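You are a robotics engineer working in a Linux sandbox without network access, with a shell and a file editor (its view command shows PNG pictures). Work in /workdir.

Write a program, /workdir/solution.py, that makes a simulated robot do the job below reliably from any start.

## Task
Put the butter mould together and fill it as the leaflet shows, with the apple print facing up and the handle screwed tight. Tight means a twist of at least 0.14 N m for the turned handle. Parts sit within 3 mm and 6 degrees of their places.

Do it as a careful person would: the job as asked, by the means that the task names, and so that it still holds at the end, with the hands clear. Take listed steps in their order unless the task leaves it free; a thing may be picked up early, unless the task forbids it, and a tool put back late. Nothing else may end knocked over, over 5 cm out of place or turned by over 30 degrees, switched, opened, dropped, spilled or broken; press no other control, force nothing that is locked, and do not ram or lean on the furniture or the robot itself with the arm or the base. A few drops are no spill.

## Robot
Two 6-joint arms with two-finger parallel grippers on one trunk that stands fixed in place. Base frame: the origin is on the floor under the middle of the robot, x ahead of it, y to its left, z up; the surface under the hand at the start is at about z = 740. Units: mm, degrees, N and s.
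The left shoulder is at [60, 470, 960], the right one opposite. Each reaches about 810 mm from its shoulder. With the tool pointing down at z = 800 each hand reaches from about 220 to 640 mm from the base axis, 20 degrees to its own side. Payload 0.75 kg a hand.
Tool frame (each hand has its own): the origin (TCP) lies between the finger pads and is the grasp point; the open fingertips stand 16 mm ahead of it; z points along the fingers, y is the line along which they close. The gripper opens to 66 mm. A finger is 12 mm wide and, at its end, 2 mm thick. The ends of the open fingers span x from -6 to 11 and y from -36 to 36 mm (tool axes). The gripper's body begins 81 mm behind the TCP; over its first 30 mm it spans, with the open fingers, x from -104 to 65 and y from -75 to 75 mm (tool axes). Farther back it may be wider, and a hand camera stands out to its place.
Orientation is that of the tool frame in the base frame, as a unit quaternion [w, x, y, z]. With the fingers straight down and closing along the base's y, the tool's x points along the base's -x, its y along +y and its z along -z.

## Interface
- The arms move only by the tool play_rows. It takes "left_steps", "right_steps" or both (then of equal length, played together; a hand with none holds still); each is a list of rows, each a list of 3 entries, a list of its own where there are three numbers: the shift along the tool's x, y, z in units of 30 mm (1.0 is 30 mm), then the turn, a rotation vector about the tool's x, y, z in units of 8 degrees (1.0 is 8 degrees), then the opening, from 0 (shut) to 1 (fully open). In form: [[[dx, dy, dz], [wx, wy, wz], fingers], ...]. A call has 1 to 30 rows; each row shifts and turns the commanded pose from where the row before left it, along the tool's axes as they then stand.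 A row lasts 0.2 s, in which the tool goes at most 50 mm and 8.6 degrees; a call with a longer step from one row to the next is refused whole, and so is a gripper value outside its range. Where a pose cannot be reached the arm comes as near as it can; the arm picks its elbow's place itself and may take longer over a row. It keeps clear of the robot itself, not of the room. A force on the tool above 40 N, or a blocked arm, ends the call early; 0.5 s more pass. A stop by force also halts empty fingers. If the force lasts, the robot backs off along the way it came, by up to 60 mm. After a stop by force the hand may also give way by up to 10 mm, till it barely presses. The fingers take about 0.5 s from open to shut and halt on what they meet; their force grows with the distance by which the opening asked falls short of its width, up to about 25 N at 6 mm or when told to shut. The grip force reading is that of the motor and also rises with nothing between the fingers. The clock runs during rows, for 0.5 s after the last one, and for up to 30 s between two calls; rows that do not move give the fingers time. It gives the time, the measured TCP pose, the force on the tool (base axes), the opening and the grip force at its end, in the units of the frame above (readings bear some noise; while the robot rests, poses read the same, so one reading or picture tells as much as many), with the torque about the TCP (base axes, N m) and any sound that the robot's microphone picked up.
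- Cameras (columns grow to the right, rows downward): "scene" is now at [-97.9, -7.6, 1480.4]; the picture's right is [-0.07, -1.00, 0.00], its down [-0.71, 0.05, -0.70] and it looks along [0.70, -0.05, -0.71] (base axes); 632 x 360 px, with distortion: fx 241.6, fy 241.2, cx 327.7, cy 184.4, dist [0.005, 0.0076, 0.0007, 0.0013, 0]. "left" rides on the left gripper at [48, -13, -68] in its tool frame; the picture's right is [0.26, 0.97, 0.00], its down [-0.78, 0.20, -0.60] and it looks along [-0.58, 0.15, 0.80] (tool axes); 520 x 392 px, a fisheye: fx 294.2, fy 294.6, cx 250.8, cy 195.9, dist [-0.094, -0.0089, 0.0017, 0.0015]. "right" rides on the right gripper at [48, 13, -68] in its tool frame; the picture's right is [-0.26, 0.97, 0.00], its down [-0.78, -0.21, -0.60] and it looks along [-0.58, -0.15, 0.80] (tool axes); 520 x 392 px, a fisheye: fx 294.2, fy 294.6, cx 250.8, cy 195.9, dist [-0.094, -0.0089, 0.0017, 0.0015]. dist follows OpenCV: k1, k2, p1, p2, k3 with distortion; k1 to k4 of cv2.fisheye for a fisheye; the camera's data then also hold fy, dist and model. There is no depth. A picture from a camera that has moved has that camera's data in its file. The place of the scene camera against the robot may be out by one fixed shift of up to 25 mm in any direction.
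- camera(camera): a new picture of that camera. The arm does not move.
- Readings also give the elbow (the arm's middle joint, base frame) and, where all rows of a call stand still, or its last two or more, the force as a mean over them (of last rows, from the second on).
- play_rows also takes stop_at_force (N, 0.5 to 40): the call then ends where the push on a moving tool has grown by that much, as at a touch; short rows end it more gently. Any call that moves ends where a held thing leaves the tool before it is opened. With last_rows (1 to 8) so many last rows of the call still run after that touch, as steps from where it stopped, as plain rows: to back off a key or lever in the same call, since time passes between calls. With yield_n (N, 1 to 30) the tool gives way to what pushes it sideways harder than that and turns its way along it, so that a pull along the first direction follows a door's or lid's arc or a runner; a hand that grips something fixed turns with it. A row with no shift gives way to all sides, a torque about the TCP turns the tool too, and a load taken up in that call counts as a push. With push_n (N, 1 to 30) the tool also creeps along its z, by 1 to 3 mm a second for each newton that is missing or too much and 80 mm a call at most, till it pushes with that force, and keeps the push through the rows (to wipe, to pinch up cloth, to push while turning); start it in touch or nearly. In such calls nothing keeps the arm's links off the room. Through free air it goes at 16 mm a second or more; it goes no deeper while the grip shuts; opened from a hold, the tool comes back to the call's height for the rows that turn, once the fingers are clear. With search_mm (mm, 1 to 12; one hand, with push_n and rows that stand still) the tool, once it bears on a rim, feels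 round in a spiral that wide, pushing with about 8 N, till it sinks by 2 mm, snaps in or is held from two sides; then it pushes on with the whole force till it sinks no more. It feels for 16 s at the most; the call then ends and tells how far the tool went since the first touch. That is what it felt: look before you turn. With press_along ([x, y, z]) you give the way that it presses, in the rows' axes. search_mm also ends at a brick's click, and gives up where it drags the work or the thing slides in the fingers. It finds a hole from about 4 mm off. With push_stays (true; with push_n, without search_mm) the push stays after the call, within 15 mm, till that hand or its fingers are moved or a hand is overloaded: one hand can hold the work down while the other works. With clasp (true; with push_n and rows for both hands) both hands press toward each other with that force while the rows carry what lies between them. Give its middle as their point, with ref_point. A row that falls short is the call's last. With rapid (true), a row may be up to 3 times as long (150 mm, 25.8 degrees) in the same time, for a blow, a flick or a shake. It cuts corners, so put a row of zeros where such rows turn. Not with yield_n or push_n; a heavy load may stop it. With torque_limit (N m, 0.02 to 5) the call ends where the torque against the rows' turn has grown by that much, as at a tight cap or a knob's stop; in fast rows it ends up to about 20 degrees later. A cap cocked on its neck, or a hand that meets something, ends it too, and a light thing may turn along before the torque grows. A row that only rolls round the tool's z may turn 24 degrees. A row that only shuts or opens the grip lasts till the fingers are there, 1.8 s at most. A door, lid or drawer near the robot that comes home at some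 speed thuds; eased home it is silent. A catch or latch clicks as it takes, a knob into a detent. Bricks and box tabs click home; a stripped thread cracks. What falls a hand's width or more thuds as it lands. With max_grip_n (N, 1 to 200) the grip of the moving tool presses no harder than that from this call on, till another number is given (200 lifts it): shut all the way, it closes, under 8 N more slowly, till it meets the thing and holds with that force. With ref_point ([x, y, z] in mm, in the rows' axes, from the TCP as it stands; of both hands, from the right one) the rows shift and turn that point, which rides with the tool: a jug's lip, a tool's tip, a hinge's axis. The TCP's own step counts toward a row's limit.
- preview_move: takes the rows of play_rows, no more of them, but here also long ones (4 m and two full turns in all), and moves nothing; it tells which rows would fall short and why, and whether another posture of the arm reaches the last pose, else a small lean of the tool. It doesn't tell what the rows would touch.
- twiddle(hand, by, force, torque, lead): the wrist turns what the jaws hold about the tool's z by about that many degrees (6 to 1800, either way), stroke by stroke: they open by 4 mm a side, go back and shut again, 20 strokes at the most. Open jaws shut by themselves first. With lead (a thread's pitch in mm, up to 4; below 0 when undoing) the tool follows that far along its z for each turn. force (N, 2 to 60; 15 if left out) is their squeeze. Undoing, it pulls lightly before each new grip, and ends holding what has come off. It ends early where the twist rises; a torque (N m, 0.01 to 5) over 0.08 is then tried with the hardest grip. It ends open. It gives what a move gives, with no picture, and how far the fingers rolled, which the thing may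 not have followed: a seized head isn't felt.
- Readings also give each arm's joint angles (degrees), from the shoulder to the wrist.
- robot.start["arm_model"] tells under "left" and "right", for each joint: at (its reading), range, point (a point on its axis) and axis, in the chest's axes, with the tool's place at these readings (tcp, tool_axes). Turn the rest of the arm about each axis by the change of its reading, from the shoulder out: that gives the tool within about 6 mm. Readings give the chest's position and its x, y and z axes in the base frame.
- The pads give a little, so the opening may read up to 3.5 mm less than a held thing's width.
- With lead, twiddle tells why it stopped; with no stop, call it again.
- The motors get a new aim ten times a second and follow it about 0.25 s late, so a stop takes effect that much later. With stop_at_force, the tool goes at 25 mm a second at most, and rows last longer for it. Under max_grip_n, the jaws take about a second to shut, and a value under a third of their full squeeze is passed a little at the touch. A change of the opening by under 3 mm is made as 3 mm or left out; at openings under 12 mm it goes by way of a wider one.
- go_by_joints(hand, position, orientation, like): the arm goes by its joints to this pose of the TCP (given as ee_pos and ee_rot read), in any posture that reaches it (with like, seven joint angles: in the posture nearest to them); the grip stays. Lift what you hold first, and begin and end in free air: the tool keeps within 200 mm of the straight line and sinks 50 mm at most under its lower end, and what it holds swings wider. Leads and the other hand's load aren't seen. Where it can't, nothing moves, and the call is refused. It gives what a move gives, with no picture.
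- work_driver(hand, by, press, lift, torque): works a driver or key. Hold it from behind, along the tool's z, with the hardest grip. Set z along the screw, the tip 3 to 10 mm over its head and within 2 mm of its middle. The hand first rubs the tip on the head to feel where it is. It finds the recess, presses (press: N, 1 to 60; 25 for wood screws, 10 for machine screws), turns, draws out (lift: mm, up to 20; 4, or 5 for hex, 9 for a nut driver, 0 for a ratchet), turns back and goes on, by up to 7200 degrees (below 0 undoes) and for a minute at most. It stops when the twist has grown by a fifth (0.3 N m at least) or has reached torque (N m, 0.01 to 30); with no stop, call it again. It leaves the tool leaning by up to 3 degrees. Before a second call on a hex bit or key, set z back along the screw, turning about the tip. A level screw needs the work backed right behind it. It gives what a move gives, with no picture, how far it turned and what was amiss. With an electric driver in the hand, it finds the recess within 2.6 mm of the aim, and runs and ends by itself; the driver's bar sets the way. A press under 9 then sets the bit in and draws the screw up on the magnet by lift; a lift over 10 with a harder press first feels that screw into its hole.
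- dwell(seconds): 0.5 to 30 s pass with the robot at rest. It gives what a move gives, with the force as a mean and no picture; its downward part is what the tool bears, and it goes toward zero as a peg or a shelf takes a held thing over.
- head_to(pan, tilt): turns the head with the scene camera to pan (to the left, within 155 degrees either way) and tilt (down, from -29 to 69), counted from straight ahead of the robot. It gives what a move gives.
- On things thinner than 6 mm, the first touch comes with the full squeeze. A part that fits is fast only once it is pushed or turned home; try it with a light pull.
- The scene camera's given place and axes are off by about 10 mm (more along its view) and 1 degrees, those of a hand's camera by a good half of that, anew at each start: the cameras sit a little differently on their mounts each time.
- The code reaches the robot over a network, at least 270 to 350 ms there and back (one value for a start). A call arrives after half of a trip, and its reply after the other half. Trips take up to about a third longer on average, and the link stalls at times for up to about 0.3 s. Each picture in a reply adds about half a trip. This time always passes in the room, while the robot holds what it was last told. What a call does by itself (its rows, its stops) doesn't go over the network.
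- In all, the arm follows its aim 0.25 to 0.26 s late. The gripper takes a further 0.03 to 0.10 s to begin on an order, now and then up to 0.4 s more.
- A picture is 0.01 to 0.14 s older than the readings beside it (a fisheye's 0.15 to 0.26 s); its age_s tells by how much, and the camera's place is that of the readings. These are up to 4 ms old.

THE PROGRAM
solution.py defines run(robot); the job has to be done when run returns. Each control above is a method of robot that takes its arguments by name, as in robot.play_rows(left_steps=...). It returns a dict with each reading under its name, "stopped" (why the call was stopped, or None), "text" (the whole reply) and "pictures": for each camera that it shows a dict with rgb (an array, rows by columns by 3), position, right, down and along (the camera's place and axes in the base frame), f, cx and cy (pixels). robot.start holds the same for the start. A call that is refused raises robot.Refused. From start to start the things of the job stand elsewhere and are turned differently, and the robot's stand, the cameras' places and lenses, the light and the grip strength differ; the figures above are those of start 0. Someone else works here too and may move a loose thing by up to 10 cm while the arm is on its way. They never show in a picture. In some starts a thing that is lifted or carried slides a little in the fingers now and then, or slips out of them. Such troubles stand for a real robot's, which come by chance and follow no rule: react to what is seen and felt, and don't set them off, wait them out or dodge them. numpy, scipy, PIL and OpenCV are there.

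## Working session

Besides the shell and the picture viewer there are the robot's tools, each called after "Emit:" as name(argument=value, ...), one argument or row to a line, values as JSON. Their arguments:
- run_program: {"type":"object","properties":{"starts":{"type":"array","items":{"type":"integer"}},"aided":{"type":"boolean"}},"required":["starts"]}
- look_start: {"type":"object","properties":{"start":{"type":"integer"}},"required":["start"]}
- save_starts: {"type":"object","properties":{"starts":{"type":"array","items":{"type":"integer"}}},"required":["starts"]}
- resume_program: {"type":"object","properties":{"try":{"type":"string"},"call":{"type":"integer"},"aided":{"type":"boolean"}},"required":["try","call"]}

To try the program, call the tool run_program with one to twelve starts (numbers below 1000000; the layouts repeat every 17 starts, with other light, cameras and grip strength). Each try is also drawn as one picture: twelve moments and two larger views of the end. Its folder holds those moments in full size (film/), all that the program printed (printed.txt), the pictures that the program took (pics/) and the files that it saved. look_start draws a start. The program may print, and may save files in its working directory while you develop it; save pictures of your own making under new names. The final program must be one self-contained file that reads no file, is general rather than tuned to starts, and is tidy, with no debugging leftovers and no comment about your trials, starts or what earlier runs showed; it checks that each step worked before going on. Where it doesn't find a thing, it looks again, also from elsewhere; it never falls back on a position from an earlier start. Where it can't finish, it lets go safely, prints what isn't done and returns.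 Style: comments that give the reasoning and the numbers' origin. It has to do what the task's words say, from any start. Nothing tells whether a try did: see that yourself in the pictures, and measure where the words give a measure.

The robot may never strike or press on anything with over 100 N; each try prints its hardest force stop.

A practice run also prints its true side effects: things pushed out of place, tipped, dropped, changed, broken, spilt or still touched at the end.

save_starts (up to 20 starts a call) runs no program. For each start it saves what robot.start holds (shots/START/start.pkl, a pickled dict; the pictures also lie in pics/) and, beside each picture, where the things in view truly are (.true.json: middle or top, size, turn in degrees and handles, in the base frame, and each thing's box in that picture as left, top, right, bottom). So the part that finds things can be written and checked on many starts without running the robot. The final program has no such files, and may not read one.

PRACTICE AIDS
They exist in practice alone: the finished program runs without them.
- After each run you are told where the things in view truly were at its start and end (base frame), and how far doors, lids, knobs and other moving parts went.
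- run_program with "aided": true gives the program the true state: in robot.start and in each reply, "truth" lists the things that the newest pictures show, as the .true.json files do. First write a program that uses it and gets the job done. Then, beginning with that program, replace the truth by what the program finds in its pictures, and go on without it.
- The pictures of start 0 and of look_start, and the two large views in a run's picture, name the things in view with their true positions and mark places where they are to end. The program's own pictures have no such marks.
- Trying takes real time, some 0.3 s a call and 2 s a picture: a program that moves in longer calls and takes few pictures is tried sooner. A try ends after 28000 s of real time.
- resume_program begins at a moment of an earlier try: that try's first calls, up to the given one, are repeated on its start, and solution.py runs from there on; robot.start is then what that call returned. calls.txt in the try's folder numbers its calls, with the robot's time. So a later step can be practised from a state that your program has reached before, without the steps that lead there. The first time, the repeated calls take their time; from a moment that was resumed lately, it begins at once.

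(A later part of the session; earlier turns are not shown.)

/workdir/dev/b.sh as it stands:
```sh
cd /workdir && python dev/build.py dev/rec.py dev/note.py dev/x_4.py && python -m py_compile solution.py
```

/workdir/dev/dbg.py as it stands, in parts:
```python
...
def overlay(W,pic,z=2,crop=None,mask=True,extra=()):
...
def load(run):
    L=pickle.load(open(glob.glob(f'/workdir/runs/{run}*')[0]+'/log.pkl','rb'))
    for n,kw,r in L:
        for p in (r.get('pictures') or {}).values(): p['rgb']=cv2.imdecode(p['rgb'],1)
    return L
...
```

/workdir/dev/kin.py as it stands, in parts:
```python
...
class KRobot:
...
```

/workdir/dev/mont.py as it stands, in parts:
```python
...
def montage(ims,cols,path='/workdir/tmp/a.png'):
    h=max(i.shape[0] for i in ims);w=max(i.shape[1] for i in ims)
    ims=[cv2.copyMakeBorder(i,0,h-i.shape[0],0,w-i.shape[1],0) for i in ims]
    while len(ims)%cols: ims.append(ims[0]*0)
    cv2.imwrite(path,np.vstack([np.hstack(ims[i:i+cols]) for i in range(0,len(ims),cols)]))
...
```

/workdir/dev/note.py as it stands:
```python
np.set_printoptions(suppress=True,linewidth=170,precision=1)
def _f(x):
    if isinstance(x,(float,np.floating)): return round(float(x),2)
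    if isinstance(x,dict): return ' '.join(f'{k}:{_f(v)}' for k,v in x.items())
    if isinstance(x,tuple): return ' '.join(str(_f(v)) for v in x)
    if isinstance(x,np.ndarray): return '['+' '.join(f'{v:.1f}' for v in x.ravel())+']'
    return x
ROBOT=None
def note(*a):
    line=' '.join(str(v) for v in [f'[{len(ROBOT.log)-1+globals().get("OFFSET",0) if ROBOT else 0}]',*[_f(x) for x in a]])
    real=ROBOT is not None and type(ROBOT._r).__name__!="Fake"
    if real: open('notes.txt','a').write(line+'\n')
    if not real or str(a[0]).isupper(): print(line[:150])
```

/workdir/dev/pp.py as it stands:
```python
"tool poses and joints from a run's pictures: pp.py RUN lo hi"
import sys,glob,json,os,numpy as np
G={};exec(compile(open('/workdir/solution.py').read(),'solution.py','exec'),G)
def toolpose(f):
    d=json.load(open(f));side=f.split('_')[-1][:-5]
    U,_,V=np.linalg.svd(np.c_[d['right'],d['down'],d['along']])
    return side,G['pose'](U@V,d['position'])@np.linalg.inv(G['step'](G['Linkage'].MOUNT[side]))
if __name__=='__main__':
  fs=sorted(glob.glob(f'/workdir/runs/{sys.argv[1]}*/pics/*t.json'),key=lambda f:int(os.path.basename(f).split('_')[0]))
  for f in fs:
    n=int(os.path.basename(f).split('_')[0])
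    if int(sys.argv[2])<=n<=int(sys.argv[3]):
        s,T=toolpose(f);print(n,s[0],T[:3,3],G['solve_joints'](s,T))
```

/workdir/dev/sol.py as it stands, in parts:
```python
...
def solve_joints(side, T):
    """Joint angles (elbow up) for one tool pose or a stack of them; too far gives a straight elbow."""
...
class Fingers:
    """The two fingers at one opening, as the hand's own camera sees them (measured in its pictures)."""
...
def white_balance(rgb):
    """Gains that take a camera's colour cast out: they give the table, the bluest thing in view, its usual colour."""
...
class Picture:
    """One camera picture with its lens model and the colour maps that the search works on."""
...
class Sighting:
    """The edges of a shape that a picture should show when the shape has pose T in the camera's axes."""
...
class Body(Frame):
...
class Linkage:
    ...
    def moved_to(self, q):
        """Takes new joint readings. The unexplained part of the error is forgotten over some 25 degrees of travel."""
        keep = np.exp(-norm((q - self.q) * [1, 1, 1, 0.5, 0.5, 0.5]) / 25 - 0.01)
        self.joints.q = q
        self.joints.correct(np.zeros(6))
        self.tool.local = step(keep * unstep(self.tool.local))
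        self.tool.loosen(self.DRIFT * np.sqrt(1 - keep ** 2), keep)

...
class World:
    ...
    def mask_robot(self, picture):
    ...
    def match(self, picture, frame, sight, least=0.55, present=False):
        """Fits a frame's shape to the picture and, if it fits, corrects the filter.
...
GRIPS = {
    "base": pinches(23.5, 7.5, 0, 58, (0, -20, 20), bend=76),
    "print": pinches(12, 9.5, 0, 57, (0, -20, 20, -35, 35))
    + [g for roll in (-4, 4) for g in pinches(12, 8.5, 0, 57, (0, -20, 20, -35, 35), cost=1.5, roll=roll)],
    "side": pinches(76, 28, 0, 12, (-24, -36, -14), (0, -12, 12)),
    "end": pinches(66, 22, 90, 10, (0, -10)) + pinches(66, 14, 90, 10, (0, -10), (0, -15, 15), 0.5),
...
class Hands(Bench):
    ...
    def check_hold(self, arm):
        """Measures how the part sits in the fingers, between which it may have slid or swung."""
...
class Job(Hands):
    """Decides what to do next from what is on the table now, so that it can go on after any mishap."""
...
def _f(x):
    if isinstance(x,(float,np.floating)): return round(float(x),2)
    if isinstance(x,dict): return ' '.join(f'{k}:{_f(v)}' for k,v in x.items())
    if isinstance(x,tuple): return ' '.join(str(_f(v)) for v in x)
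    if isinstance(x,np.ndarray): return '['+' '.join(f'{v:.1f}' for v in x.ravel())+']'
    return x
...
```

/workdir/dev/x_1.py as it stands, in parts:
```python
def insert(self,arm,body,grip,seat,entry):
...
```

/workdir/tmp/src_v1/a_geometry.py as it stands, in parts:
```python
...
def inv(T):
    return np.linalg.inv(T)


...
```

View /workdir/tmp/a.png

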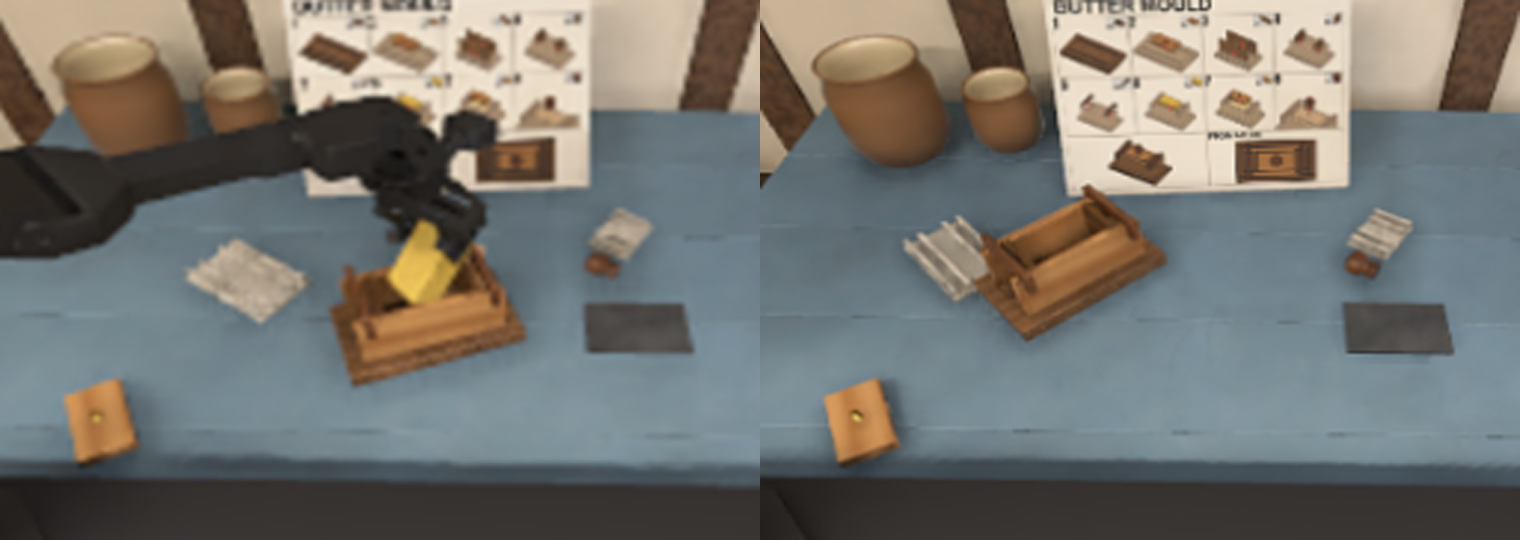

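```bash
cd /workdir; cat src/f_arm.py; sed -n 272,330p src/g_plan.py
```

```text
# -------------------------------------------------------------------- motion

def read_pose(reply, side):
    w, x, y, z = reply[side + "_ee_rot"]
    return pose(Rotation.from_quat([x, y, z, w]).as_matrix(), reply[side + "_ee_pos"])


def between(A, B, n):
    """n poses on the straight way from A to B, the last one B."""
    turning, shares = unstep(inv(A) @ B)[3:], np.arange(1, n + 1) / n
    return np.array([pose((A @ turn(*turning * t))[:3, :3], A[:3, 3] + t * (B - A)[:3, 3]) for t in shares])


class Arm(Linkage):
    """Drives one arm to true poses.

    Friction lets each joint rest anywhere within a band round its command, which is up to 10 mm at
    the tool. A shake of the command half as wide again as that band hardly moves the arm but takes it
    to the band's middle, to about 0.7 mm. What then still lacks (sag, load) is learnt and added.
    """

    # Half the band of each joint, measured by moving it to and fro: the hand 300 mm out from the shoulder, and 520 mm.
    BAND_NEAR, BAND_FAR = np.array([[0.16, 0.6, 0.48, 0.24, 0.3, 0.26], [0.16, 0.95, 0.48, 0.24, 0.3, 0.26]])
    SAG_FAR = np.array([0.0, -0.7, 0.0, 0.0, 0.0, 0.0])  # what the command has to add against the arm's weight
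    MOST_BIAS = np.array([1.2, 2.5, 2.8, 2.3, 2.3, 2.0])  # the most that load and friction call for in free air
    PHASE = np.array([1, 0, 2, 3, 0, 1])  # in rows, four to a shake; chosen so that the joints do not add up

    def __init__(self, world, robot, side):
        self.robot, self.command = robot, read_pose(robot.start, side)
        super().__init__(world, side, solve_joints(side, self.command))
        self.opening, self.width = 66.0, robot.start[side + "_gripper_width"]
        self.gains = white_balance(robot.start["pictures"][side]["rgb"])
        self.bias, self.lessons = np.zeros(6), 0  # lessons: how often the bias was corrected at this place
        self.adrift = False  # whether the robot's command is known only roughly
        self.parked, self.held, self.grip = False, None, None
        self.balks = 0  # how often its fingers did not get down to a part

    @staticmethod
    def stretch(q):
        """How far out the hand is at joint readings: 0 for near, 1 for far."""
        upper, lower = np.radians(q[..., 1] + ELBOW_KINK), np.radians(q[..., 1] + q[..., 2])
        return ramp(UPPER_ARM * np.sin(upper) + FOREARM * np.sin(lower), 300, 520)

    def friction(self, path):
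        """The band and the sag at each of a path's joint readings."""
        far = self.stretch(path)[:, None]
        return self.BAND_NEAR + far * (self.BAND_FAR - self.BAND_NEAR), far * self.SAG_FAR

    def pose(self):
        return self.tool.pose()

    def call(self, control, **options):
        """Runs one of the robot's controls. Returns why it ended early, if it did."""
        reply = getattr(self.robot, control)(**options)
        for arm in self.world.arms:
            arm.moved_to(solve_joints(arm.side, read_pose(reply, arm.side)))
            arm.width = reply[arm.side + "_gripper_width"]
        self.reply = reply
        why = reply["stopped"] or next((key for key in reply if "out of reach" in key), None)
        if why or "push_n" in options:
            self.command = read_pose(reply, self.side)
            self.adrift = "the commanded pose is now the measured" not in str(why)
        return why

    def repeat(self, count, move=(0, 0, 0), roll=0.0, **options):
        """Plays one row so many times: a move along the tool's axes and a roll about its z."""
        row = [(np.array(move) / 30).tolist(), [0, 0, roll / 8], self.opening / 66]
        return self.call("play_rows", **{self.side + "_steps": [row] * count}, **options)

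    def play(self, commands, pace=1.0, **options):
        """Plays a list of commanded poses as rows."""
        rows, poses = [], []
        for target in commands:
            v = unstep(inv(self.command) @ target)
            n = int(max(norm(v[:3]) / 48, norm(v[3:]) / 8.4) / pace) + 1  # a row's limits
            for T in between(self.command, target, n):
                v, self.command = unstep(inv(self.command) @ T), T
                rows.append([(v[:3] / 30).tolist(), (v[3:] / 8).tolist(), self.opening / 66])
                poses.append(T)
        for i in range(0, len(rows), 30):
            why = self.call("play_rows", **{self.side + "_steps": rows[i:i + 30]}, **options)
            stop = re.match(r"stopped in row (\d+).*force on the tool passed", why or "")
            if stop and pace > 0.1:
                # Far out, friction and load alone can read as 40 N; going on slowly cures that.
                note("FORCE", why[:18], self.side, self.q)
                return self.play(poses[i + int(stop[1]) - 1:], 0.12 if pace == 1 else 0.06, **options)
            if why:
                raise Trouble(why)

    def follow(self, path, push):
        """Commands a path of joint readings; push is what each row adds against friction, in bands."""
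        band, sag = self.friction(path)
        commands = np.clip(path + push * band + sag + self.bias, JOINT_LOW - 4, JOINT_HIGH + 0.3)
        self.play([chain(self.side, q)[0] for q in commands])

    def sweep(self, corners, pace):
        """Goes through joint readings at an even pace (mm a row), easing in and out, since jerks read as forces."""
        corners = [self.q, *corners]
        fine = np.vstack([[self.q]] + [np.linspace(a, b, 13)[1:] for a, b in zip(corners, corners[1:])])
        tips = np.array([chain(self.side, q)[0][:3, 3] for q in fine])
        rows = np.maximum(norm(np.diff(tips, axis=0), axis=1) / pace,
                          (np.abs(np.diff(fine, axis=0)) / [4, 4, 4, 6, 6, 7]).max(1))
        rows = np.r_[0, np.cumsum(rows + 1e-9)]
        n = int(rows[-1]) + 3
        ease = np.minimum(np.minimum(np.arange(1, n + 1), np.arange(n, 0, -1)), 2.5)
        path = np.array([np.interp(np.cumsum(ease) / ease.sum() * rows[-1], rows, c) for c in fine.T]).T
        path[1:-1] = (path[:-2] + 2 * path[1:-1] + path[2:]) / 4
        self.follow(path, np.clip(np.diff(path, axis=0, prepend=[self.q]) * 5, -1, 1))
        self.lessons = 0

    def travel(self, goal):
        """Goes to joint readings by a clear way."""
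        self.sweep(route(self, goal), 10.0 if self.laden() else 16.0 if self.held else 30.0)

    def laden(self):
        return self.held is not None and self.held.kind == "base"

    def line(self, T, pace=4.0, start=None):
        """Goes straight to a true pose, so many mm a row, under a shake that dies away there.
        Returns what the joints lack."""
        start = self.pose() if start is None else start
        v = unstep(inv(start) @ T)
        poses = between(start, T, int(max(norm(v[:3]) / pace, norm(v[3:]) / (0.5 * pace))) + 2)
        path = self.joints_for(np.array([*poses, *[T] * 12]))
        if joint_room(path).min() < min(joint_room(self.q), 0) - 0.1:
            raise Trouble(f"the {self.side} arm cannot reach")
        k, width = np.arange(len(path))[:, None], 0.5 if self.laden() else 1.55
        self.follow(path, width * np.minimum((len(path) - 1 - k) / 14, 1) * np.cos((k + self.PHASE) * np.pi / 2))
        return path[-1] - self.q

    def track_wander(self):
        """The hand's resting place slowly wanders from the sum of the rows, by several millimetres in all. At full
        stretch that would use up the elbow's bias, so a share of the bias goes into the reckoned command."""
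        q = solve_joints(self.side, self.command)
        wrist, unbiased = (chain(self.side, angles)[1][3] for angles in (q, q - self.bias))
        self.command = shift(*0.12 * (unbiased - wrist)) @ self.command
        self.bias = self.bias + solve_joints(self.side, self.command) - q

    def settle(self, T, within=1.5, tries=4):
        """Goes straight to a pose in free air and corrects until it is that near (twice as much in height)."""
        place, bias = np.inf, None
        for _ in range(tries):
            if not self.laden():
                self.track_wander()
            lack, self.lessons = self.line(T), self.lessons + 1
            error = norm((self.pose() - T)[:3, 3] * [1, 1, 0.5])
            if error > 5 and norm(self.pose()[:3, 3] - place) < 2:
                # The hand did not follow the correction: it touches something, and more would only press.
                self.bias = bias
                break
            # A small lack is mostly the shake's own scatter, so it is averaged; a large one is taken nearly whole.
            place, bias, share = self.pose()[:3, 3], self.bias, 0.85 if error > 2.5 else max(0.85 / self.lessons, 0.35)
            self.bias = np.clip(bias + share * np.clip(lack, -2.5, 2.5), -self.MOST_BIAS, self.MOST_BIAS)
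            if self.adrift:
                self.command = chain(self.side, self.q + self.friction(self.q[None])[1][0])[0]
                self.bias, self.lessons, self.adrift = np.zeros(6), 0, False
            if error < within:
                break

    def rise(self, height):
        """Goes straight up; at the end of the arm's reach, up and back."""
        T = shift(z=height) @ self.pose()
        if joint_room(self.joints_for(between(self.pose(), T, 5))).min() > -0.05:
            self.settle(T, 4.0, 2)
        else:
            self.sweep([within_reach(self, T, 0)], 6.0)

    def feel_in(self, force, width):
        """Presses down and feels round in a spiral until the held part sinks into its place."""
        self.repeat(5, push_n=force, search_mm=width, press_along=(-self.command[2, :3]).tolist())
        note("feel", str(self.reply["stopped"])[28:70], self.reply.get(f"the {self.side} tool went since the first touch"))
        self.anchor()

    def anchor(self):
        """After a push it is not known how deep the command lies; a stop at the lightest touch sets that anew."""
        if self.adrift and not self.repeat(6, -self.command[2, :3], stop_at_force=0.5):
            self.command = read_pose(self.reply, self.side)

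    def roll(self, angle, pace, **options):
        """Turns the hand about its own axis, so many degrees a row. Returns why it ended early, if it did."""
        rows = int(abs(angle) / pace) + 1
        for n in [30] * (rows // 30) + [rows % 30] * (rows % 30 > 0):
            self.command = self.command @ turn(z=angle * n / rows)
            why = self.repeat(n, roll=angle / rows, **options)
            if why:
                return why

    def twist(self):
        """The torque with which the held thing resists a roll (N m)."""
        return -np.dot(self.reply[self.side + "_wrist_torque"], read_pose(self.reply, self.side)[:3, 2])

    def set_opening(self, width, **options):
        self.opening = float(np.clip(width, 0, 66))
        self.play([self.command] * 3, **options)

    def picture(self, mask=True):
        picture = Picture(self.robot.camera(camera=self.side)["pictures"][self.side], self.gains, self)
        if mask:
            self.world.mask_robot(picture)
        return picture



def route(arm, goal):
    """Joint corners of the lowest way to the goal's joints on which the hand and its load keep clear."""
    def room(points):
        other_hand = HAND.distance(apply(inv(arm.other.pose()), points))
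        return np.minimum(clearance(arm.world, points, load), other_hand) - need

    P, need = hand_points(max(arm.opening, arm.width))
    load = arm.tool.group()
    for body in load:
        P = np.vstack([P, apply(inv(arm.pose()) @ body.pose(), body.shape.points[::2])])
    need, ends, best = np.pad(need, (0, len(P) - len(need))), (arm.pose(), arm.pose_at(goal)), (-np.inf, None)
    for back, rise in itertools.product((0, 130), (0, 25, 50, 80, 110, 150, 190)):
        lifts = [max(min(U[2, 3] for U in ends) + rise - T[2, 3], 0) for T in ends]
        corners = [within_reach(arm, shift(z=lift) @ T, back) for T, lift in zip(ends, lifts) if lift > 5 or back]
        corners.append(goal)
        legs = zip([arm.q, *corners], corners)
        path = np.vstack([np.linspace(a, b, int(np.abs(b - a).max() / 2) + 2)[1:] for a, b in legs])
        cloud = np.array([apply(arm.pose_at(q), P) for q in path])
        # Each point keeps 18 mm, except that it may come and go from wherever it begins and ends.
        allowed = [room(apply(T, P)) - 3 + 0.25 * norm(cloud - apply(T, P), axis=-1) for T in ends]
        spare = (room(cloud) - np.minimum(np.minimum(*allowed), 18)).min()
        if spare >= 0:
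            return corners
        best = max(best, (spare, corners), key=lambda option: option[0])
    if best[0] < -10:
        raise Trouble(f"no clear way for the {arm.side} arm")
    return best[1]


def viewpoint(arm, point, distance, swing=0):
    """Joints that put a point in the free upper half of the camera's picture, the hand swung by about so much."""
    azimuth = heading(point - SHOULDER[arm.side]) + swing
    direction = unit(np.array([-0.38, -0.008 * arm.camera.local[1, 3], 0.92]))
    options = np.array(list(itertools.product(range(-90, 91, 15), range(-20, 31, 10), range(0, 151, 30))))
    T = np.array([shift(*point) @ turn(z=azimuth + a) @ turn(y=-10 - b) @ DOWN
                  @ shift(*-arm.camera.local[:3, 3] - (distance + c) * direction) for a, b, c in options])
    cost = reach_cost(arm, T) + ((options / [40, 25, 60]) ** 2).sum(1) + ramp(arm.joints_for(T)[:, 2], 125, 150) * 3
    for i in np.argsort(cost)[:np.isfinite(cost).sum()]:
        if clearance(arm.world, apply(T[i], hand_points(arm.width)[0])).min() > 35:
            return arm.joints_for(T[i])
    raise Trouble(f"the {arm.side} hand finds no place to look from")
```

```bash
cd /workdir; cat dev/hh.py; cat src/d_world.py
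```

```text
import glob,json,cv2,numpy as np,sys
from lj import *
ck=[int(l.split(']')[0][1:]) for l in open('/workdir/runs/055_start204/notes.txt') if 'plan handle' in l][-1]
J,G=lj('055_start204',ck);a=J.arms[1];W=J.world;h=J.bodies('handle')[0]
W.bodies=[h];g=G['SCREWING_GRIPS'][0]
h.attach(a.tool);h.local=np.linalg.inv(g.after);h.loosen([1,.5,1,1,1.5,1],0,a.pose());a.held,a.grip,a.width=h,g,32
S=G['Sighting'];r0=S.refine;buf=[]
def refine(s,T,cov,x):
    r=r0(s,T,cov,x);buf.append('%d:%.2f/%.2f'%(len(s.points),r[3],s.colour_share(T@G['step'](r[0]))));return r
S.refine=refine
for n in (504,507,511,514,518,522,534,543,554):
    f=f'/workdir/runs/054_start204/pics/{n}_right';d=json.load(open(f+'.json'));d['rgb']=cv2.imread(f+'.png')[...,::-1]
    def pic():
        p=G['Picture'](d,a.gains,a);W.mask_robot(p);return p
    a.picture=pic;buf.clear()
    try: J.check_hold(a)
    except G['Trouble'] as e: print(e)
    print(n,buf[:6])
# ----------------------------------------------------------------- estimator
# The arms read several degrees off, and the fits leave about a millimetre of play. So one Kalman
# filter carries everything that is uncertain: each arm's joint offsets, each camera's mount and
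# each part's pose, as a tree of frames. Every picture corrects all of them together.

class Frame:
    """A pose relative to a parent frame (None: the room), with six uncertain numbers."""

    def __init__(self, world, parent, local, sigma):
        self.world, self.parent, self.local = world, parent, local
        self.slot = slice(len(world.cov), len(world.cov) + 6)
        world.frames.append(self)
        world.cov = np.pad(world.cov, (0, 6))
        world.cov[self.slot, self.slot] = np.diag(np.square(sigma))

    def pose(self):
        return self.local if self.parent is None else self.parent.pose() @ self.local

    def own_motion(self):
        return adjoint(self.pose())

    def motion(self):
        """How this frame moves in the room with each of the filter's numbers."""
        G = np.zeros((6, len(self.world.cov))) if self.parent is None else self.parent.motion()
        G[:, self.slot] = self.own_motion()
        return G

    def relative(self, other):
        """How this frame moves against another (None: the room), in its own axes."""
        return adjoint(inv(self.pose())) @ (self.motion() - (0 if other is None else other.motion()))

    def correct(self, x):
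        self.local = self.local @ step(x)

    def loosen(self, sigma, keep=1.0, axes=None):
        """Adds uncertainty along the given axes (a pose in the room); keep is the share of the old error that stays."""
        A = np.eye(6) if axes is None else adjoint(inv(self.pose()) @ axes)
        F, cov = A @ np.diag(np.ones(6) * keep) @ inv(A), self.world.cov
        cov[self.slot] = F @ cov[self.slot]
        cov[:, self.slot] = cov[:, self.slot] @ F.T
        cov[self.slot, self.slot] += A @ np.diag(np.square(sigma)) @ A.T

    def set_pose(self, T):
        self.local = T if self.parent is None else inv(self.parent.pose()) @ T

    def attach(self, parent):
        """From now on this frame moves with another one."""
        T, F = self.pose(), np.eye(len(self.world.cov))
        F[self.slot] = self.relative(parent)
        self.world.cov = F @ self.world.cov @ F.T
        self.parent = parent
        self.set_pose(T)

    def rides_on(self, other):
        return self is other or (self.parent is not None and self.parent.rides_on(other))

    def group(self):
        """The bodies that move with this frame, itself first if it is one."""
        return sorted((b for b in self.world.bodies if b.rides_on(self)), key=lambda b: b is not self)


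class Joints(Frame):
    """The end of an arm; its uncertain numbers are the offsets of the six joint readings."""

    def __init__(self, world, parent, side, q):
        super().__init__(world, parent, chain(side, q)[0], [1.0, 0.8, 0.8, 2.5, 2.5, 2.5])
        self.side, self.q, self.offset = side, q, np.zeros(6)

    def own_motion(self):
        _, points, axes = chain(self.side, self.q + self.offset)
        return adjoint(self.parent.pose()) @ np.vstack([np.radians(np.cross(points, axes)).T, axes.T])

    def correct(self, x):
        self.offset = self.offset + x
        self.local = chain(self.side, self.q + self.offset)[0]


class Body(Frame):
    def __init__(self, world, kind, parent, local, sigma):
        super().__init__(world, parent, local, sigma)
        self.kind, self.lean = kind, 0
        world.bodies.append(self)

    @property
    def shape(self):
        held = self.parent is not None and not isinstance(self.parent, Body)
        return SHAPES["held butter" if held and self.kind == "butter" else self.kind]

    def tilt(self, lean):
        """How a board's pose changes as it tips about one edge of its foot."""
        return shift(z=0.09 * abs(lean)) @ (turn(x=lean) if self.kind == "side" else turn(y=lean))

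    def set_lean(self, lean):
        self.local, self.lean = self.local @ inv(self.tilt(self.lean)) @ self.tilt(lean), lean

    def upright(self):
        """The pose without the lean, which is where shutting fingers bring a board."""
        return self.pose() @ inv(self.tilt(self.lean))

    def tumbled(self):
        return self.upright()[2, 2] < 0.97

    def middle(self):
        return apply(self.pose(), self.shape.middle)

    def root(self):
        """The rack or the base that this body stands in; else the body itself."""
        return self.parent if isinstance(self.parent, Body) else self


class Linkage:
    """The frames of one arm: its foot, its joints, the tool and the camera on it."""

    # The cameras' nominal mounts, from the poses that come with their pictures.
    MOUNT = {"left": (47.362, -12.531, -67.542, -31.157, -23.953, 72.406),
             "right": (47.593, 12.637, -68.495, -25.668, -33.379, 100.801)}
    DRIFT = np.array([0.7, 0.7, 0.7, 0.17, 0.17, 0.17])  # what fixed joint offsets leave unexplained

    def __init__(self, world, side, q):
        self.world, self.side, self.width = world, side, 66.0
        self.foot = Frame(world, None, np.eye(4), [9.0, 3.0, 2.5, 0.25, 0.35, 0.1])
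        self.joints = Joints(world, self.foot, side, q)
        self.tool = Frame(world, self.joints, np.eye(4), self.DRIFT)
        self.camera = Frame(world, self.tool, step(self.MOUNT[side]), [5, 5, 5, 0.4, 0.4, 0.4])
        world.arms.append(self)

    @property
    def q(self):
        return self.joints.q

    @property
    def other(self):
        return self.world.arms[self is self.world.arms[0]]

    def moved_to(self, q):
        """Takes new joint readings. The unexplained part of the error is forgotten over some 25 degrees of travel."""
        keep = np.exp(-norm((q - self.q) * [1, 1, 1, 0.5, 0.5, 0.5]) / 25 - 0.01)
        self.joints.q = q
        self.joints.correct(np.zeros(6))
        self.tool.local = step(keep * unstep(self.tool.local))
        self.tool.loosen(self.DRIFT * np.sqrt(1 - keep ** 2), keep)

    def joints_for(self, T):
        """The readings at which the tool truly has pose T (or each pose of a stack)."""
        return solve_joints(self.side, inv(self.foot.local) @ T @ inv(self.tool.local)) - self.joints.offset

    def pose_at(self, q):
        """The tool's true pose at the readings q."""
        return self.foot.local @ chain(self.side, q + self.joints.offset)[0] @ self.tool.local

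    def hulls(self):
        """The arm as convex clouds of points in the room."""
        T, points = self.tool.pose(), chain(self.side, self.q)[1]
        palm = np.array([(x, y, z) for x in (-60, 0, 70) for y in (-75, 0, 75) for z in (-81, -130)])
        ball = 55 * np.vstack([np.eye(3), -np.eye(3)])
        links = [(points[0], points[2]), (points[2], points[3]), (points[3], apply(T, (0, 0, -120)))]
        return ([apply(T, h) for h in Fingers(self.width).hulls()],
                [apply(T, palm)] + [(np.linspace(a, b, 5)[:, None] + ball).reshape(-1, 3) for a, b in links])


class World:
    def __init__(self):
        self.cov, self.frames, self.bodies, self.arms = np.zeros((0, 0)), [], [], []
        self.random = np.random.default_rng(0)
        self.scene_camera, self.handled = None, collections.Counter()  # how often each kind of part was picked up
        self.lost = {}  # for each kind, the pose in which a part was last known
        self.balked = []  # places to which the fingers did not get down
        # Maps: the table's top, where nothing unknown stands on it, and how high unknown things may be.
        size = GRID.shape[:2]
        self.top, self.free, self.relief = np.ones(size, bool), np.zeros(size, bool), np.zeros(size)

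    def save(self):
        return self.cov.copy(), list(self.bodies), [(f, dict(f.__dict__)) for f in self.frames]

    def restore(self, saved):
        self.cov, self.bodies, self.frames = saved[0].copy(), list(saved[1]), [f for f, _ in saved[2]]
        for frame, state in saved[2]:
            frame.__dict__.update(state)

    def camera_of(self, picture):
        """The picture's camera, with its arm set back to where it was at the time."""
        if picture.arm is None:
            return self.scene_camera
        if not np.array_equal(picture.arm.q, picture.joints):
            picture.arm.moved_to(picture.joints)
        return picture.arm.camera

    @contextlib.contextmanager
    def reviewing(self):
        """Old pictures set the arms back; this brings them up to date afterwards."""
        now = [arm.q for arm in self.arms]
        yield
        for arm, q in zip(self.arms, now):
            arm.moved_to(q)

    def mask_robot(self, picture):
        to_camera, mask = inv(self.camera_of(picture).pose()), picture.blocked.astype(np.uint8)
        for arm in self.arms:
            fingers, rest = arm.hulls()
            for hull in fingers if arm is picture.arm else fingers + rest:
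                P = apply(to_camera, hull)
                P = P[P[:, 2] > -0.2 * norm(P, axis=1)] if arm is picture.arm else P[P[:, 2] > 20]
                if len(P) > 2:
                    cv2.fillConvexPoly(mask, cv2.convexHull(picture.project(P).round().astype(np.int32)), 1)
        picture.blocked = cv2.dilate(mask, cv2.getStructuringElement(cv2.MORPH_ELLIPSE, (9, 9))) > 0

    def absorb(self, H, information, pull):
        """The Kalman update for a measurement of the six numbers H x, given in information form."""
        gain = self.cov @ H.T @ inv(np.eye(6) + information @ H @ self.cov @ H.T)
        x = gain @ pull
        cov = self.cov - gain @ information @ H @ self.cov
        self.cov = (cov + cov.T) / 2
        for frame in self.frames:
            frame.correct(x[frame.slot])

    def sighting(self, picture, shape, T, ignore=()):
        """What the picture should show of a shape at T (camera's axes), among the known bodies."""
        to_camera, others = inv(self.camera_of(picture).pose()), [(shape, T)]
        here = apply(T, shape.middle)
        for body in self.bodies:
            U = to_camera @ body.pose()
            there = apply(U, body.shape.middle)
            apart = np.arccos(np.clip(unit(here) @ unit(there), -1, 1))
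            if body not in ignore and apart < 1.6 * (shape.radius / norm(here) + body.shape.radius / norm(there)):
                others.append((body.shape, U))
        return Sighting(picture, shape, T, others)

    def unexplained(self, picture):
        """A map that is 1 where the picture shows neither the robot nor an edge of a known body."""
        to_camera, weights = inv(self.camera_of(picture).pose()), np.float32(~picture.blocked)
        for body in self.bodies:
            T = to_camera @ body.pose()
            seen = self.sighting(picture, body.shape, T, [body])
            ends = [picture.project(apply(T, seen.points + k * seen.along)) for k in (-0.6, 0.6)]
            cv2.polylines(weights, np.int32(np.stack(ends, 1).round()), False, 0.2, 4)
        return weights

    def match(self, picture, frame, sight, least=0.55, present=False):
        """Fits a frame's shape to the picture and, if it fits, corrects the filter.

        sight(T) gives the Sighting for a pose; present says that the thing is known to be in view.
        Returns the share of edges found; None if too little is in view.
        """
        camera = self.camera_of(picture)
        T, H = inv(camera.pose()) @ frame.pose(), frame.relative(camera)
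        cov, seen = H @ self.cov @ H.T, sight(T)
        if len(seen.points) < 20:
            return None
        J = seen.linearise(T)[2]
        spread = np.sqrt(np.einsum("nij,jk,nik->n", J, cov, J).mean())  # in pixels
        # A search over 5 pixels and 3 mm wide can mistake one edge for another unless most of the shape is in view.
        extent = np.sqrt(np.trace(cov[:3, :3]) + np.trace(cov[3:, 3:]) * np.radians(seen.shape.radius / 2) ** 2)
        doubtful = spread > 5 and extent > 3 and not present
        fits = [seen.refine(T, cov, np.zeros(6))] if spread < 12 or present else []
        if spread > 1.2 and (not doubtful or seen.in_view >= 0.5):
            for by_colour in (True, False) if present else (True,):
                x = seen.search(T, cov, self.random, by_colour)
                there = sight(T @ step(x))
                if len(there.points) >= 20:
                    fits.append(there.refine(T, cov, x))
        if not fits:
            return None
        x, information, pull, share = max(fits, key=lambda fit: fit[3])
        if doubtful:
            if seen.in_view < 0.5 and share < 0.8:
                return None
            least = max(least, 0.7)
        if share >= least:
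            self.absorb(H, information, pull)
            if np.abs(x).max() > 1.5:
                # A large correction is not linear in the filter's numbers: make the rest of it as well.
                H = frame.relative(camera)
                rest = unstep(inv(inv(camera.pose()) @ frame.pose()) @ T @ step(x))
                x = self.cov @ H.T @ np.linalg.solve(H @ self.cov @ H.T + 1e-6 * np.eye(6), rest)
                for f in self.frames:
                    f.correct(x[f.slot])
        return share if share >= least else 0.0 if seen.in_view > 0.25 else None

    def in_view(self, picture, body):
        camera = self.camera_of(picture).pose()
        seen = self.sighting(picture, body.shape, inv(camera) @ body.pose(), [body])
        return len(seen.points) >= 30 and seen.in_view > 0.15 and norm(camera[:3, 3] - body.middle()) < 330

    def see(self, picture, body, least=0.55, present=False):
        return self.match(picture, body, lambda T: self.sighting(picture, body.shape, T, [body]), least, present)

    def follow(self, picture, body, suppose, guesses, enough, doubt=lambda: 0.0):
        """Matches a body that may have moved, trying suppose(guess) for each guess until the fit is good enough.
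        guesses tells by how much better each one has to fit, and doubt() how much the outcome adds to that.
        Returns the share of edges found."""
        before, best = self.save(), (0.0, 0.0, None)
        for guess in sorted(guesses, key=guesses.get):
            suppose(guess)
            share = self.see(picture, body, 0.55 + 1.2 * guesses[guess], present=True) or 0.0
            if share - guesses[guess] - doubt() > best[0]:
                best = share - guesses[guess] - doubt(), share, self.save()
            self.restore(before)
            if best[1] >= enough:
                break
        self.restore(best[2] or before)
        return best[1]

    def observe(self, picture, skip=()):
        """Matches all bodies near enough to be measured, the largest in the picture first."""
        eye = self.camera_of(picture).pose()[:3, 3]
        size = {b: b.shape.radius / norm(b.middle() - eye) for b in self.bodies}
        near = [b for b in self.bodies if norm(b.middle() - eye) < 520 and b not in skip]
        return {b: self.see(picture, b) for b in sorted(near, key=size.get, reverse=True)}
```

```bash
cd /workdir; cat dev/lj.py dev/dbg.py dev/sol.py dev/note.py| head -120; grep -n -B2 -A8 "butter" src/b_shapes.py; sed -n '/^class Sighting/,$p' src/c_vision.py
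```

```text
"load a checkpoint's job with the current code: J,G=lj(run,ck)"
import sys;sys.path.insert(0,'/workdir/dev')
from replay import *
def lj(run,ck):
    G={};exec(compile(open('/workdir/solution.py').read(),'solution.py','exec'),G)
    return G['restore'](None,glob.glob(f'/workdir/runs/{run}*')[0]+f'/ck{ck}.pkl'),G
import sys; sys.path.insert(0,'/workdir/dev')
from sol import *
import pickle,json,glob,time
from mont import montage
np.set_printoptions(suppress=True,linewidth=170,precision=2)
KIND={'mould base':'base','apple print board':'print','grooved side':'side','end board':'end','mould clamp':'clamp','butter block':'butter','pressing board':'press','turned handle':'handle','butter slate':'slate','short rack':'short rack','long rack':'long rack'}
def truepose(t):
    T=turn(z=t['yaw'])
    if t['name']=='turned handle' and t['tilt']>45: T=T@turn(y=-90)
    return pose(T[:3,:3],np.array(t['centre'][:2]+[np.mean(t['foot_top_z'])])-T[:3,2]*t['size'][2]/2)
def readq(r,side):
    w,x,y,z=r[side+'_ee_rot'];return solve_joints(side,pose(Rotation.from_quat([x,y,z,w]).as_matrix(),r[side+'_ee_pos']))
def overlay(W,pic,z=2,crop=None,mask=True,extra=()):
    im=np.float32(pic.rgb if hasattr(pic,"rgb") else pic.maps["rgb"])[:,:,::-1].copy()*1.15
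    if mask: im[pic.blocked]=im[pic.blocked]*.8+[40,0,20]
    im=cv2.resize(np.clip(im,0,255).astype(np.uint8),None,fx=z,fy=z,interpolation=cv2.INTER_CUBIC)
    C=inv(W.camera_of(pic).pose())
    pts=[apply(C@b.pose(),W.sighting(pic,b.shape,C@b.pose(),[b]).points) for b in W.bodies]+list(extra)
    for P in pts:
        for u in pic.project(P): cv2.circle(im,tuple(np.round((u+.5)*z*16-8).astype(int)),int(12),(0,255,0),-1,cv2.LINE_AA,4)
    if pic.fisheye: im=cv2.rotate(im,cv2.ROTATE_180)
    if crop: im=im[int(crop[1]*z):int(crop[3]*z),int(crop[0]*z):int(crop[2]*z)]
    return im
def load(run):
    L=pickle.load(open(glob.glob(f'/workdir/runs/{run}*')[0]+'/log.pkl','rb'))
    for n,kw,r in L:
        for p in (r.get('pictures') or {}).values(): p['rgb']=cv2.imdecode(p['rgb'],1)
    return L
def shots(L): return [(i,k,p) for i,(n,kw,r) in enumerate(L) if n=='camera' for k,p in r['pictures'].items()]
def raw(p,z=1,text=''):
    im=p['rgb'][:,:,::-1].copy()
    if p['model']=='fisheye': im=cv2.rotate(im,cv2.ROTATE_180)
    im=cv2.resize(im,None,fx=z,fy=z,interpolation=cv2.INTER_CUBIC if z>1 else cv2.INTER_AREA);cv2.putText(im,str(text),(5,20),0,.6,(0,255,255),2);return im
def truths(s):
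    from lay import layout
    return [t for t in layout(s) if t['name'] in KIND]
def replay_pics(L,W,A):
    "yield pictures of a log, keeping the arms' readings"
    for i,(n,kw,r) in enumerate(L):
        if 'left_ee_pos' in r:
            for s,a in A.items(): a.moved_to(readq(r,s));a.width=r[s+'_gripper_width']
        if n=='camera':
            for k,p in r['pictures'].items(): yield i,k,p
"""Puts the butter mould together in the leaflet's order, fills it and screws its handle tight.

The parts are known as solid shapes and are found by fitting their edges to the cameras' pictures. The arms
read some degrees off, so each part is steered to its seat by pictures that show it and the mould together.
What to do next is decided from what is on the table now: a part that was moved, or that slipped, is looked
for again, and one that is hard to reach is first brought nearer.
"""

import collections
import contextlib
import functools
import itertools
import re

import cv2
import numpy as np
from numpy.linalg import inv, norm
from scipy.spatial.transform import Rotation

TABLE = 740.0  # height of the work top; all lengths are in mm, all angles in degrees


class Trouble(Exception):
    """A step could not be done as planned."""


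# ------------------------------------------------------------------ geometry

def pose(R=None, p=None):
    T = np.eye(4)
    if R is not None:
        T[:3, :3] = R
    if p is not None:
        T[:3, 3] = p
    return T


def turn(x=0.0, y=0.0, z=0.0):
    """The pose turned by the rotation vector (x, y, z)."""
    return pose(cv2.Rodrigues(np.radians([x, y, z], dtype=float))[0])


def shift(x=0.0, y=0.0, z=0.0):
    return pose(None, (x, y, z))


def step(v):
    """The pose given by three shifts and a rotation vector."""
    return shift(*v[:3]) @ turn(*v[3:])


def unstep(T):
    return np.r_[T[:3, 3], Rotation.from_matrix(T[:3, :3]).as_rotvec(degrees=True)]


def apply(T, P):
    return np.asarray(P, float) @ T[:3, :3].T + T[:3, 3]


def adjoint(T):
    """Takes a small step in the axes of T to the same step in the axes that T is given in."""
    R, A = T[:3, :3], np.zeros((6, 6))
    A[:3, :3] = A[3:, 3:] = R
    A[:3, 3:] = np.radians(np.cross(T[:3, 3], R.T).T)
    return A


def unit(v):
    return v / (norm(v, axis=-1, keepdims=True) + 1e-12)


137-    "clamp": Shape("wood", [(-5, 5, -52.2, 52.2, 18.2, 36.4)] + both((-5, 5, 42.6, 52.2, 1, 18.2), axis=1),
138-                   chamfer=lambda x, y, z: 1.5 * (z > 36)),
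139:    "butter": Shape("butter", [(-48.9, 48.9, -26.75, 26.75, 0, 44)], chamfer=lambda x, y, z: 1.6, inner=0),
140:    "held butter": Shape("butter", [(-49, 49, -26.2, 26.2, 0, 44)], chamfer=lambda x, y, z: 1.6, inner=0),  # it gives
141-    "press": Shape("wood", [(-50.3, 50.3, -28.3, 28.3, 1, 15.5)], [(0, 0, [(15.5, 3.8), (29.2, 3.8), (30, 3)])]),
142-    "handle": Shape("wood", turned=[(0, 0, [(0, 12.8), (4, 12.8), (10, 9.9), (14.7, 9.9),
143-                                            (22.4, 16.7), (36.9, 16.7), (42, 10.1)])], inner=0.1),
144-    "slate": Shape("grey", [(-65, 65, -42, 42, 0, 7)]),
145-    "long rack": rack(70, 44, 28.2, 7.3),
146-    "short rack": rack(30, 41, 26.3, 6.3),
147-}
148-
class Sighting:
    """The edges of a shape that a picture should show when the shape has pose T in the camera's axes."""

    def __init__(self, picture, shape, T, others=()):
        self.picture, self.shape = picture, shape
        columns = shape.outline(inv(T)[:3, 3])
        P = apply(T, np.vstack([columns[0], shape.skin]))
        seen = picture.clear(picture.project(P)) & (P[:, 2] > 0.35 * norm(P, axis=1))
        n = len(columns[0])
        for other, U in others:
            i = np.nonzero(seen[:n] if other is shape and U is T else seen)[0]
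            seen[i] = ~other.hides(inv(U)[:3, 3], apply(inv(U), P[i]))
        self.points, self.along, self.out, self.edge = (c[seen[:n]] for c in columns)
        # Points less than 4 pixels apart tell the same.
        start, end = (picture.project(apply(T, P)) for P in (self.points, self.points + self.along))
        self.weight = np.where(self.out.any(1), 1.0, shape.inner) * np.minimum(norm(end - start, axis=1) / 4, 1)
        self.skin, self.in_view = shape.skin[seen[n:]], seen[n:].mean()

    def linearise(self, T):
        """Pixels and normals of the edge points, and how the pixels move with a small step of T."""
        P, R, project = apply(T, self.points), T[:3, :3], self.picture.project
        uv = project(P)
        move = np.stack([(project(P + 0.01 * R[:, i]) - uv) / 0.01 for i in range(3)], -1)
        normal = unit(np.einsum("nij,nj->ni", move, self.along))[:, ::-1] * [1, -1]
        normal *= np.where(np.einsum("ni,nij,nj->n", normal, move, self.out) < 0, -1, 1)[:, None]
        return uv, normal, np.concatenate([move, np.radians(np.cross(self.points[:, None], move))], -1)

    def search(self, T, cov, random, by_colour):
        """The step from T, drawn from its covariance, that lays the edges best on the picture's.

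        Against the table the part's colour leads it best; wood on wood shows in shade only.
        """
        picture, colour = self.picture, self.shape.colour
        values, vectors = np.linalg.eigh(cov)
        root, x = vectors * np.sqrt(np.maximum(values, 0)), np.zeros(6)
        pick = np.argsort(random.random(len(self.points)) / self.weight)[:160]
        rim = self.out[pick].any(1)
        _, normal, J = (c[pick] for c in self.linearise(T))
        spread = np.sqrt(((J @ root) ** 2).sum((1, 2)).mean())
        draws = random.normal(size=(int(np.clip(150 * spread, 300, 2500)) * (1 if by_colour else 2), 6)) * 1.2
        for blur in [b for b in ((8, 4, 2) if by_colour else (2,)) if b < 0.6 * spread] + [2, 1, 1, 1]:
            steps = draws @ root.T
            R = Rotation.from_rotvec(steps[:, 3:], degrees=True).as_matrix()
            uv = picture.project(apply(T, self.points[pick] @ R.transpose(0, 2, 1) + steps[:, None, :3]))
            # Across the silhouette the part's colour has to end; inner edges only change in shade.
            score = np.clip(-picture.steepness(colour, blur, uv, normal), -0.3, 0.8) * rim * by_colour
            if blur <= 2:
                score = score + 0.6 * np.tanh(2 * np.abs(picture.steepness("shade", blur, uv, normal)))
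            cost = 0.004 * (draws ** 2).sum(1) - np.average(score, 1, np.sqrt(self.weight[pick]))
            elite = draws[np.argsort(cost)[:20]]
            x = root @ elite[0]
            scatter = (random.normal(size=(280, 20)) @ (elite - elite.mean(0))) / 7
            draws = np.vstack([elite, elite[random.integers(10, size=280)] + scatter
                               + random.normal(size=(280, 6)) * 0.3 * blur / max(spread, 1)])
        return x

    def refine(self, T, cov, x):
        """Gauss-Newton from step x. Gives the step, the picture's information on it and the share of edges found."""
        for spread in (2.0, 1.4, 1.0, 1.0):
            uv, normal, J = self.linearise(T @ step(x))
            J = np.einsum("ni,nij->nj", normal, J)
            offset, sure = self.picture.find_edges(uv, normal, spread)
            if self.shape.colour == "butter":
                # Its rounded edges shade off within the outline; the outline is where the yellow ends.
                outside = uv + (offset + 3)[None, :, None] * normal
                sure *= 1 - self.picture.sample(self.picture.maps["butter"], outside)[0]
            offset = offset + J @ x
            for _ in range(3):
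                miss = offset - J @ x
                weight = sure / (1 + (miss / (0.6 * spread)) ** 2) ** 2 * self.weight
                # An edge's points share its error (0.3 pixel), so a long edge counts little more than a short one.
                weight /= 0.3 ** 2 * (2 + 0.5 * np.bincount(self.edge, weight)[self.edge])
                information, pull = J.T @ (J * weight[:, None]), J.T @ (weight * offset)
                x = cov @ np.linalg.solve(np.eye(6) + information @ cov, pull)
        found = np.minimum(2 * sure, 1) * (np.abs(offset - J @ x) < 1.1)
        share = np.average(found, weights=self.weight)
        return x, information, pull, share * ramp(self.colour_share(T @ step(x)), 0.2, 0.7)

    def colour_share(self, T):
        """The share of the part's surface that shows its colour."""
        uv = self.picture.project(apply(T, self.skin))
        return self.picture.sample(self.picture.maps[self.shape.colour], uv[None]).mean() if len(uv) else 1.0
```

```bash
cd /workdir; cp -r src tmp/src_bak10; sh dev/b.sh; cat > dev/hf.py <<'EOF'
"check_hold on the pictures of a final run: hf.py RUN kind side width n1,n2.."
import glob,json,cv2,numpy as np,sys
sys.path.insert(0,'/workdir/dev')
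from dbg import *
import sol
from pp import toolpose
from kin import KRobot
sol.note=lambda *a:print('  ',*[sol._f(x) for x in a])
run,kind,side,width=sys.argv[1:5]
D=glob.glob(f'/workdir/runs/{run}*')[0]+'/pics/'
def data(n):
    f=D+f'{n:03d}_{side}';d=json.load(open(f+'.json'));d['rgb']=cv2.imread(f+'.png')[...,::-1];return d,f
J=Job(KRobot());W=J.world;a=J.arms[side=='right'];a.gains=white_balance(data(0)[0]['rgb'])
first=[int(f.split('/')[-1][:3]) for f in sorted(glob.glob(D+f'*_{side}.png'))][1:3]
for n,w in zip(first,(30,65.9)):
    a.width=w;p=Picture(data(n)[0],a.gains,a);f=Fingers(w);print(W.match(p,a.tool,lambda T:Sighting(p,f,T)))
g=GRIPS[kind][0];b=Body(W,kind,a.tool,inv(g.after),[1,.5,1,1,1.5,1]);a.held,a.grip,a.width=b,g,float(width)
ims=[]
for n in map(int,sys.argv[5].split(',')):
    d,f=data(n);a.moved_to(solve_joints(side,toolpose(f+'.json')[1]))
    def pic():
        p=Picture(d,a.gains,a);W.mask_robot(p);return p
    a.picture=pic;print(n,end='');t=time.time()
    try: J.check_hold(a)
    except Trouble as e: print(e)
    ims.append(overlay(W,pic(),1,mask=False))
montage(ims[-6:],3)
EOF
cd dev; python hf.py 059_start213 butter left 52.5 394,397,400,402,406,410,414,419,423,426
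```

```text
1.0
0.9738295325211116
394   hold 0.65 [4.2 0.6 -5.2 0.3 -31.2 1.5]
397   hold 0.98 [3.4 0.1 -3.4 0.7 -34.4 0.4]
400   hold 1.0 [3.4 0.1 -3.4 0.9 -34.4 0.5]
402   hold 0.98 [3.4 0.1 -3.4 0.9 -34.4 0.5]
406   hold 0.96 [-5.9 -0.0 -5.0 0.9 -6.8 0.5]
410   hold 0.91 [-8.8 -0.1 -2.4 1.0 1.9 0.3]
414   hold 0.9 [-7.9 -0.1 0.8 1.0 2.7 0.0]
419   hold 0.94 [-7.7 -0.1 0.9 1.0 1.9 -0.2]
423   hold 0.96 [-7.6 -0.0 1.0 1.0 2.1 -0.2]
426   hold 0.94 [-9.1 -0.0 1.5 0.9 4.3 -0.0]
```

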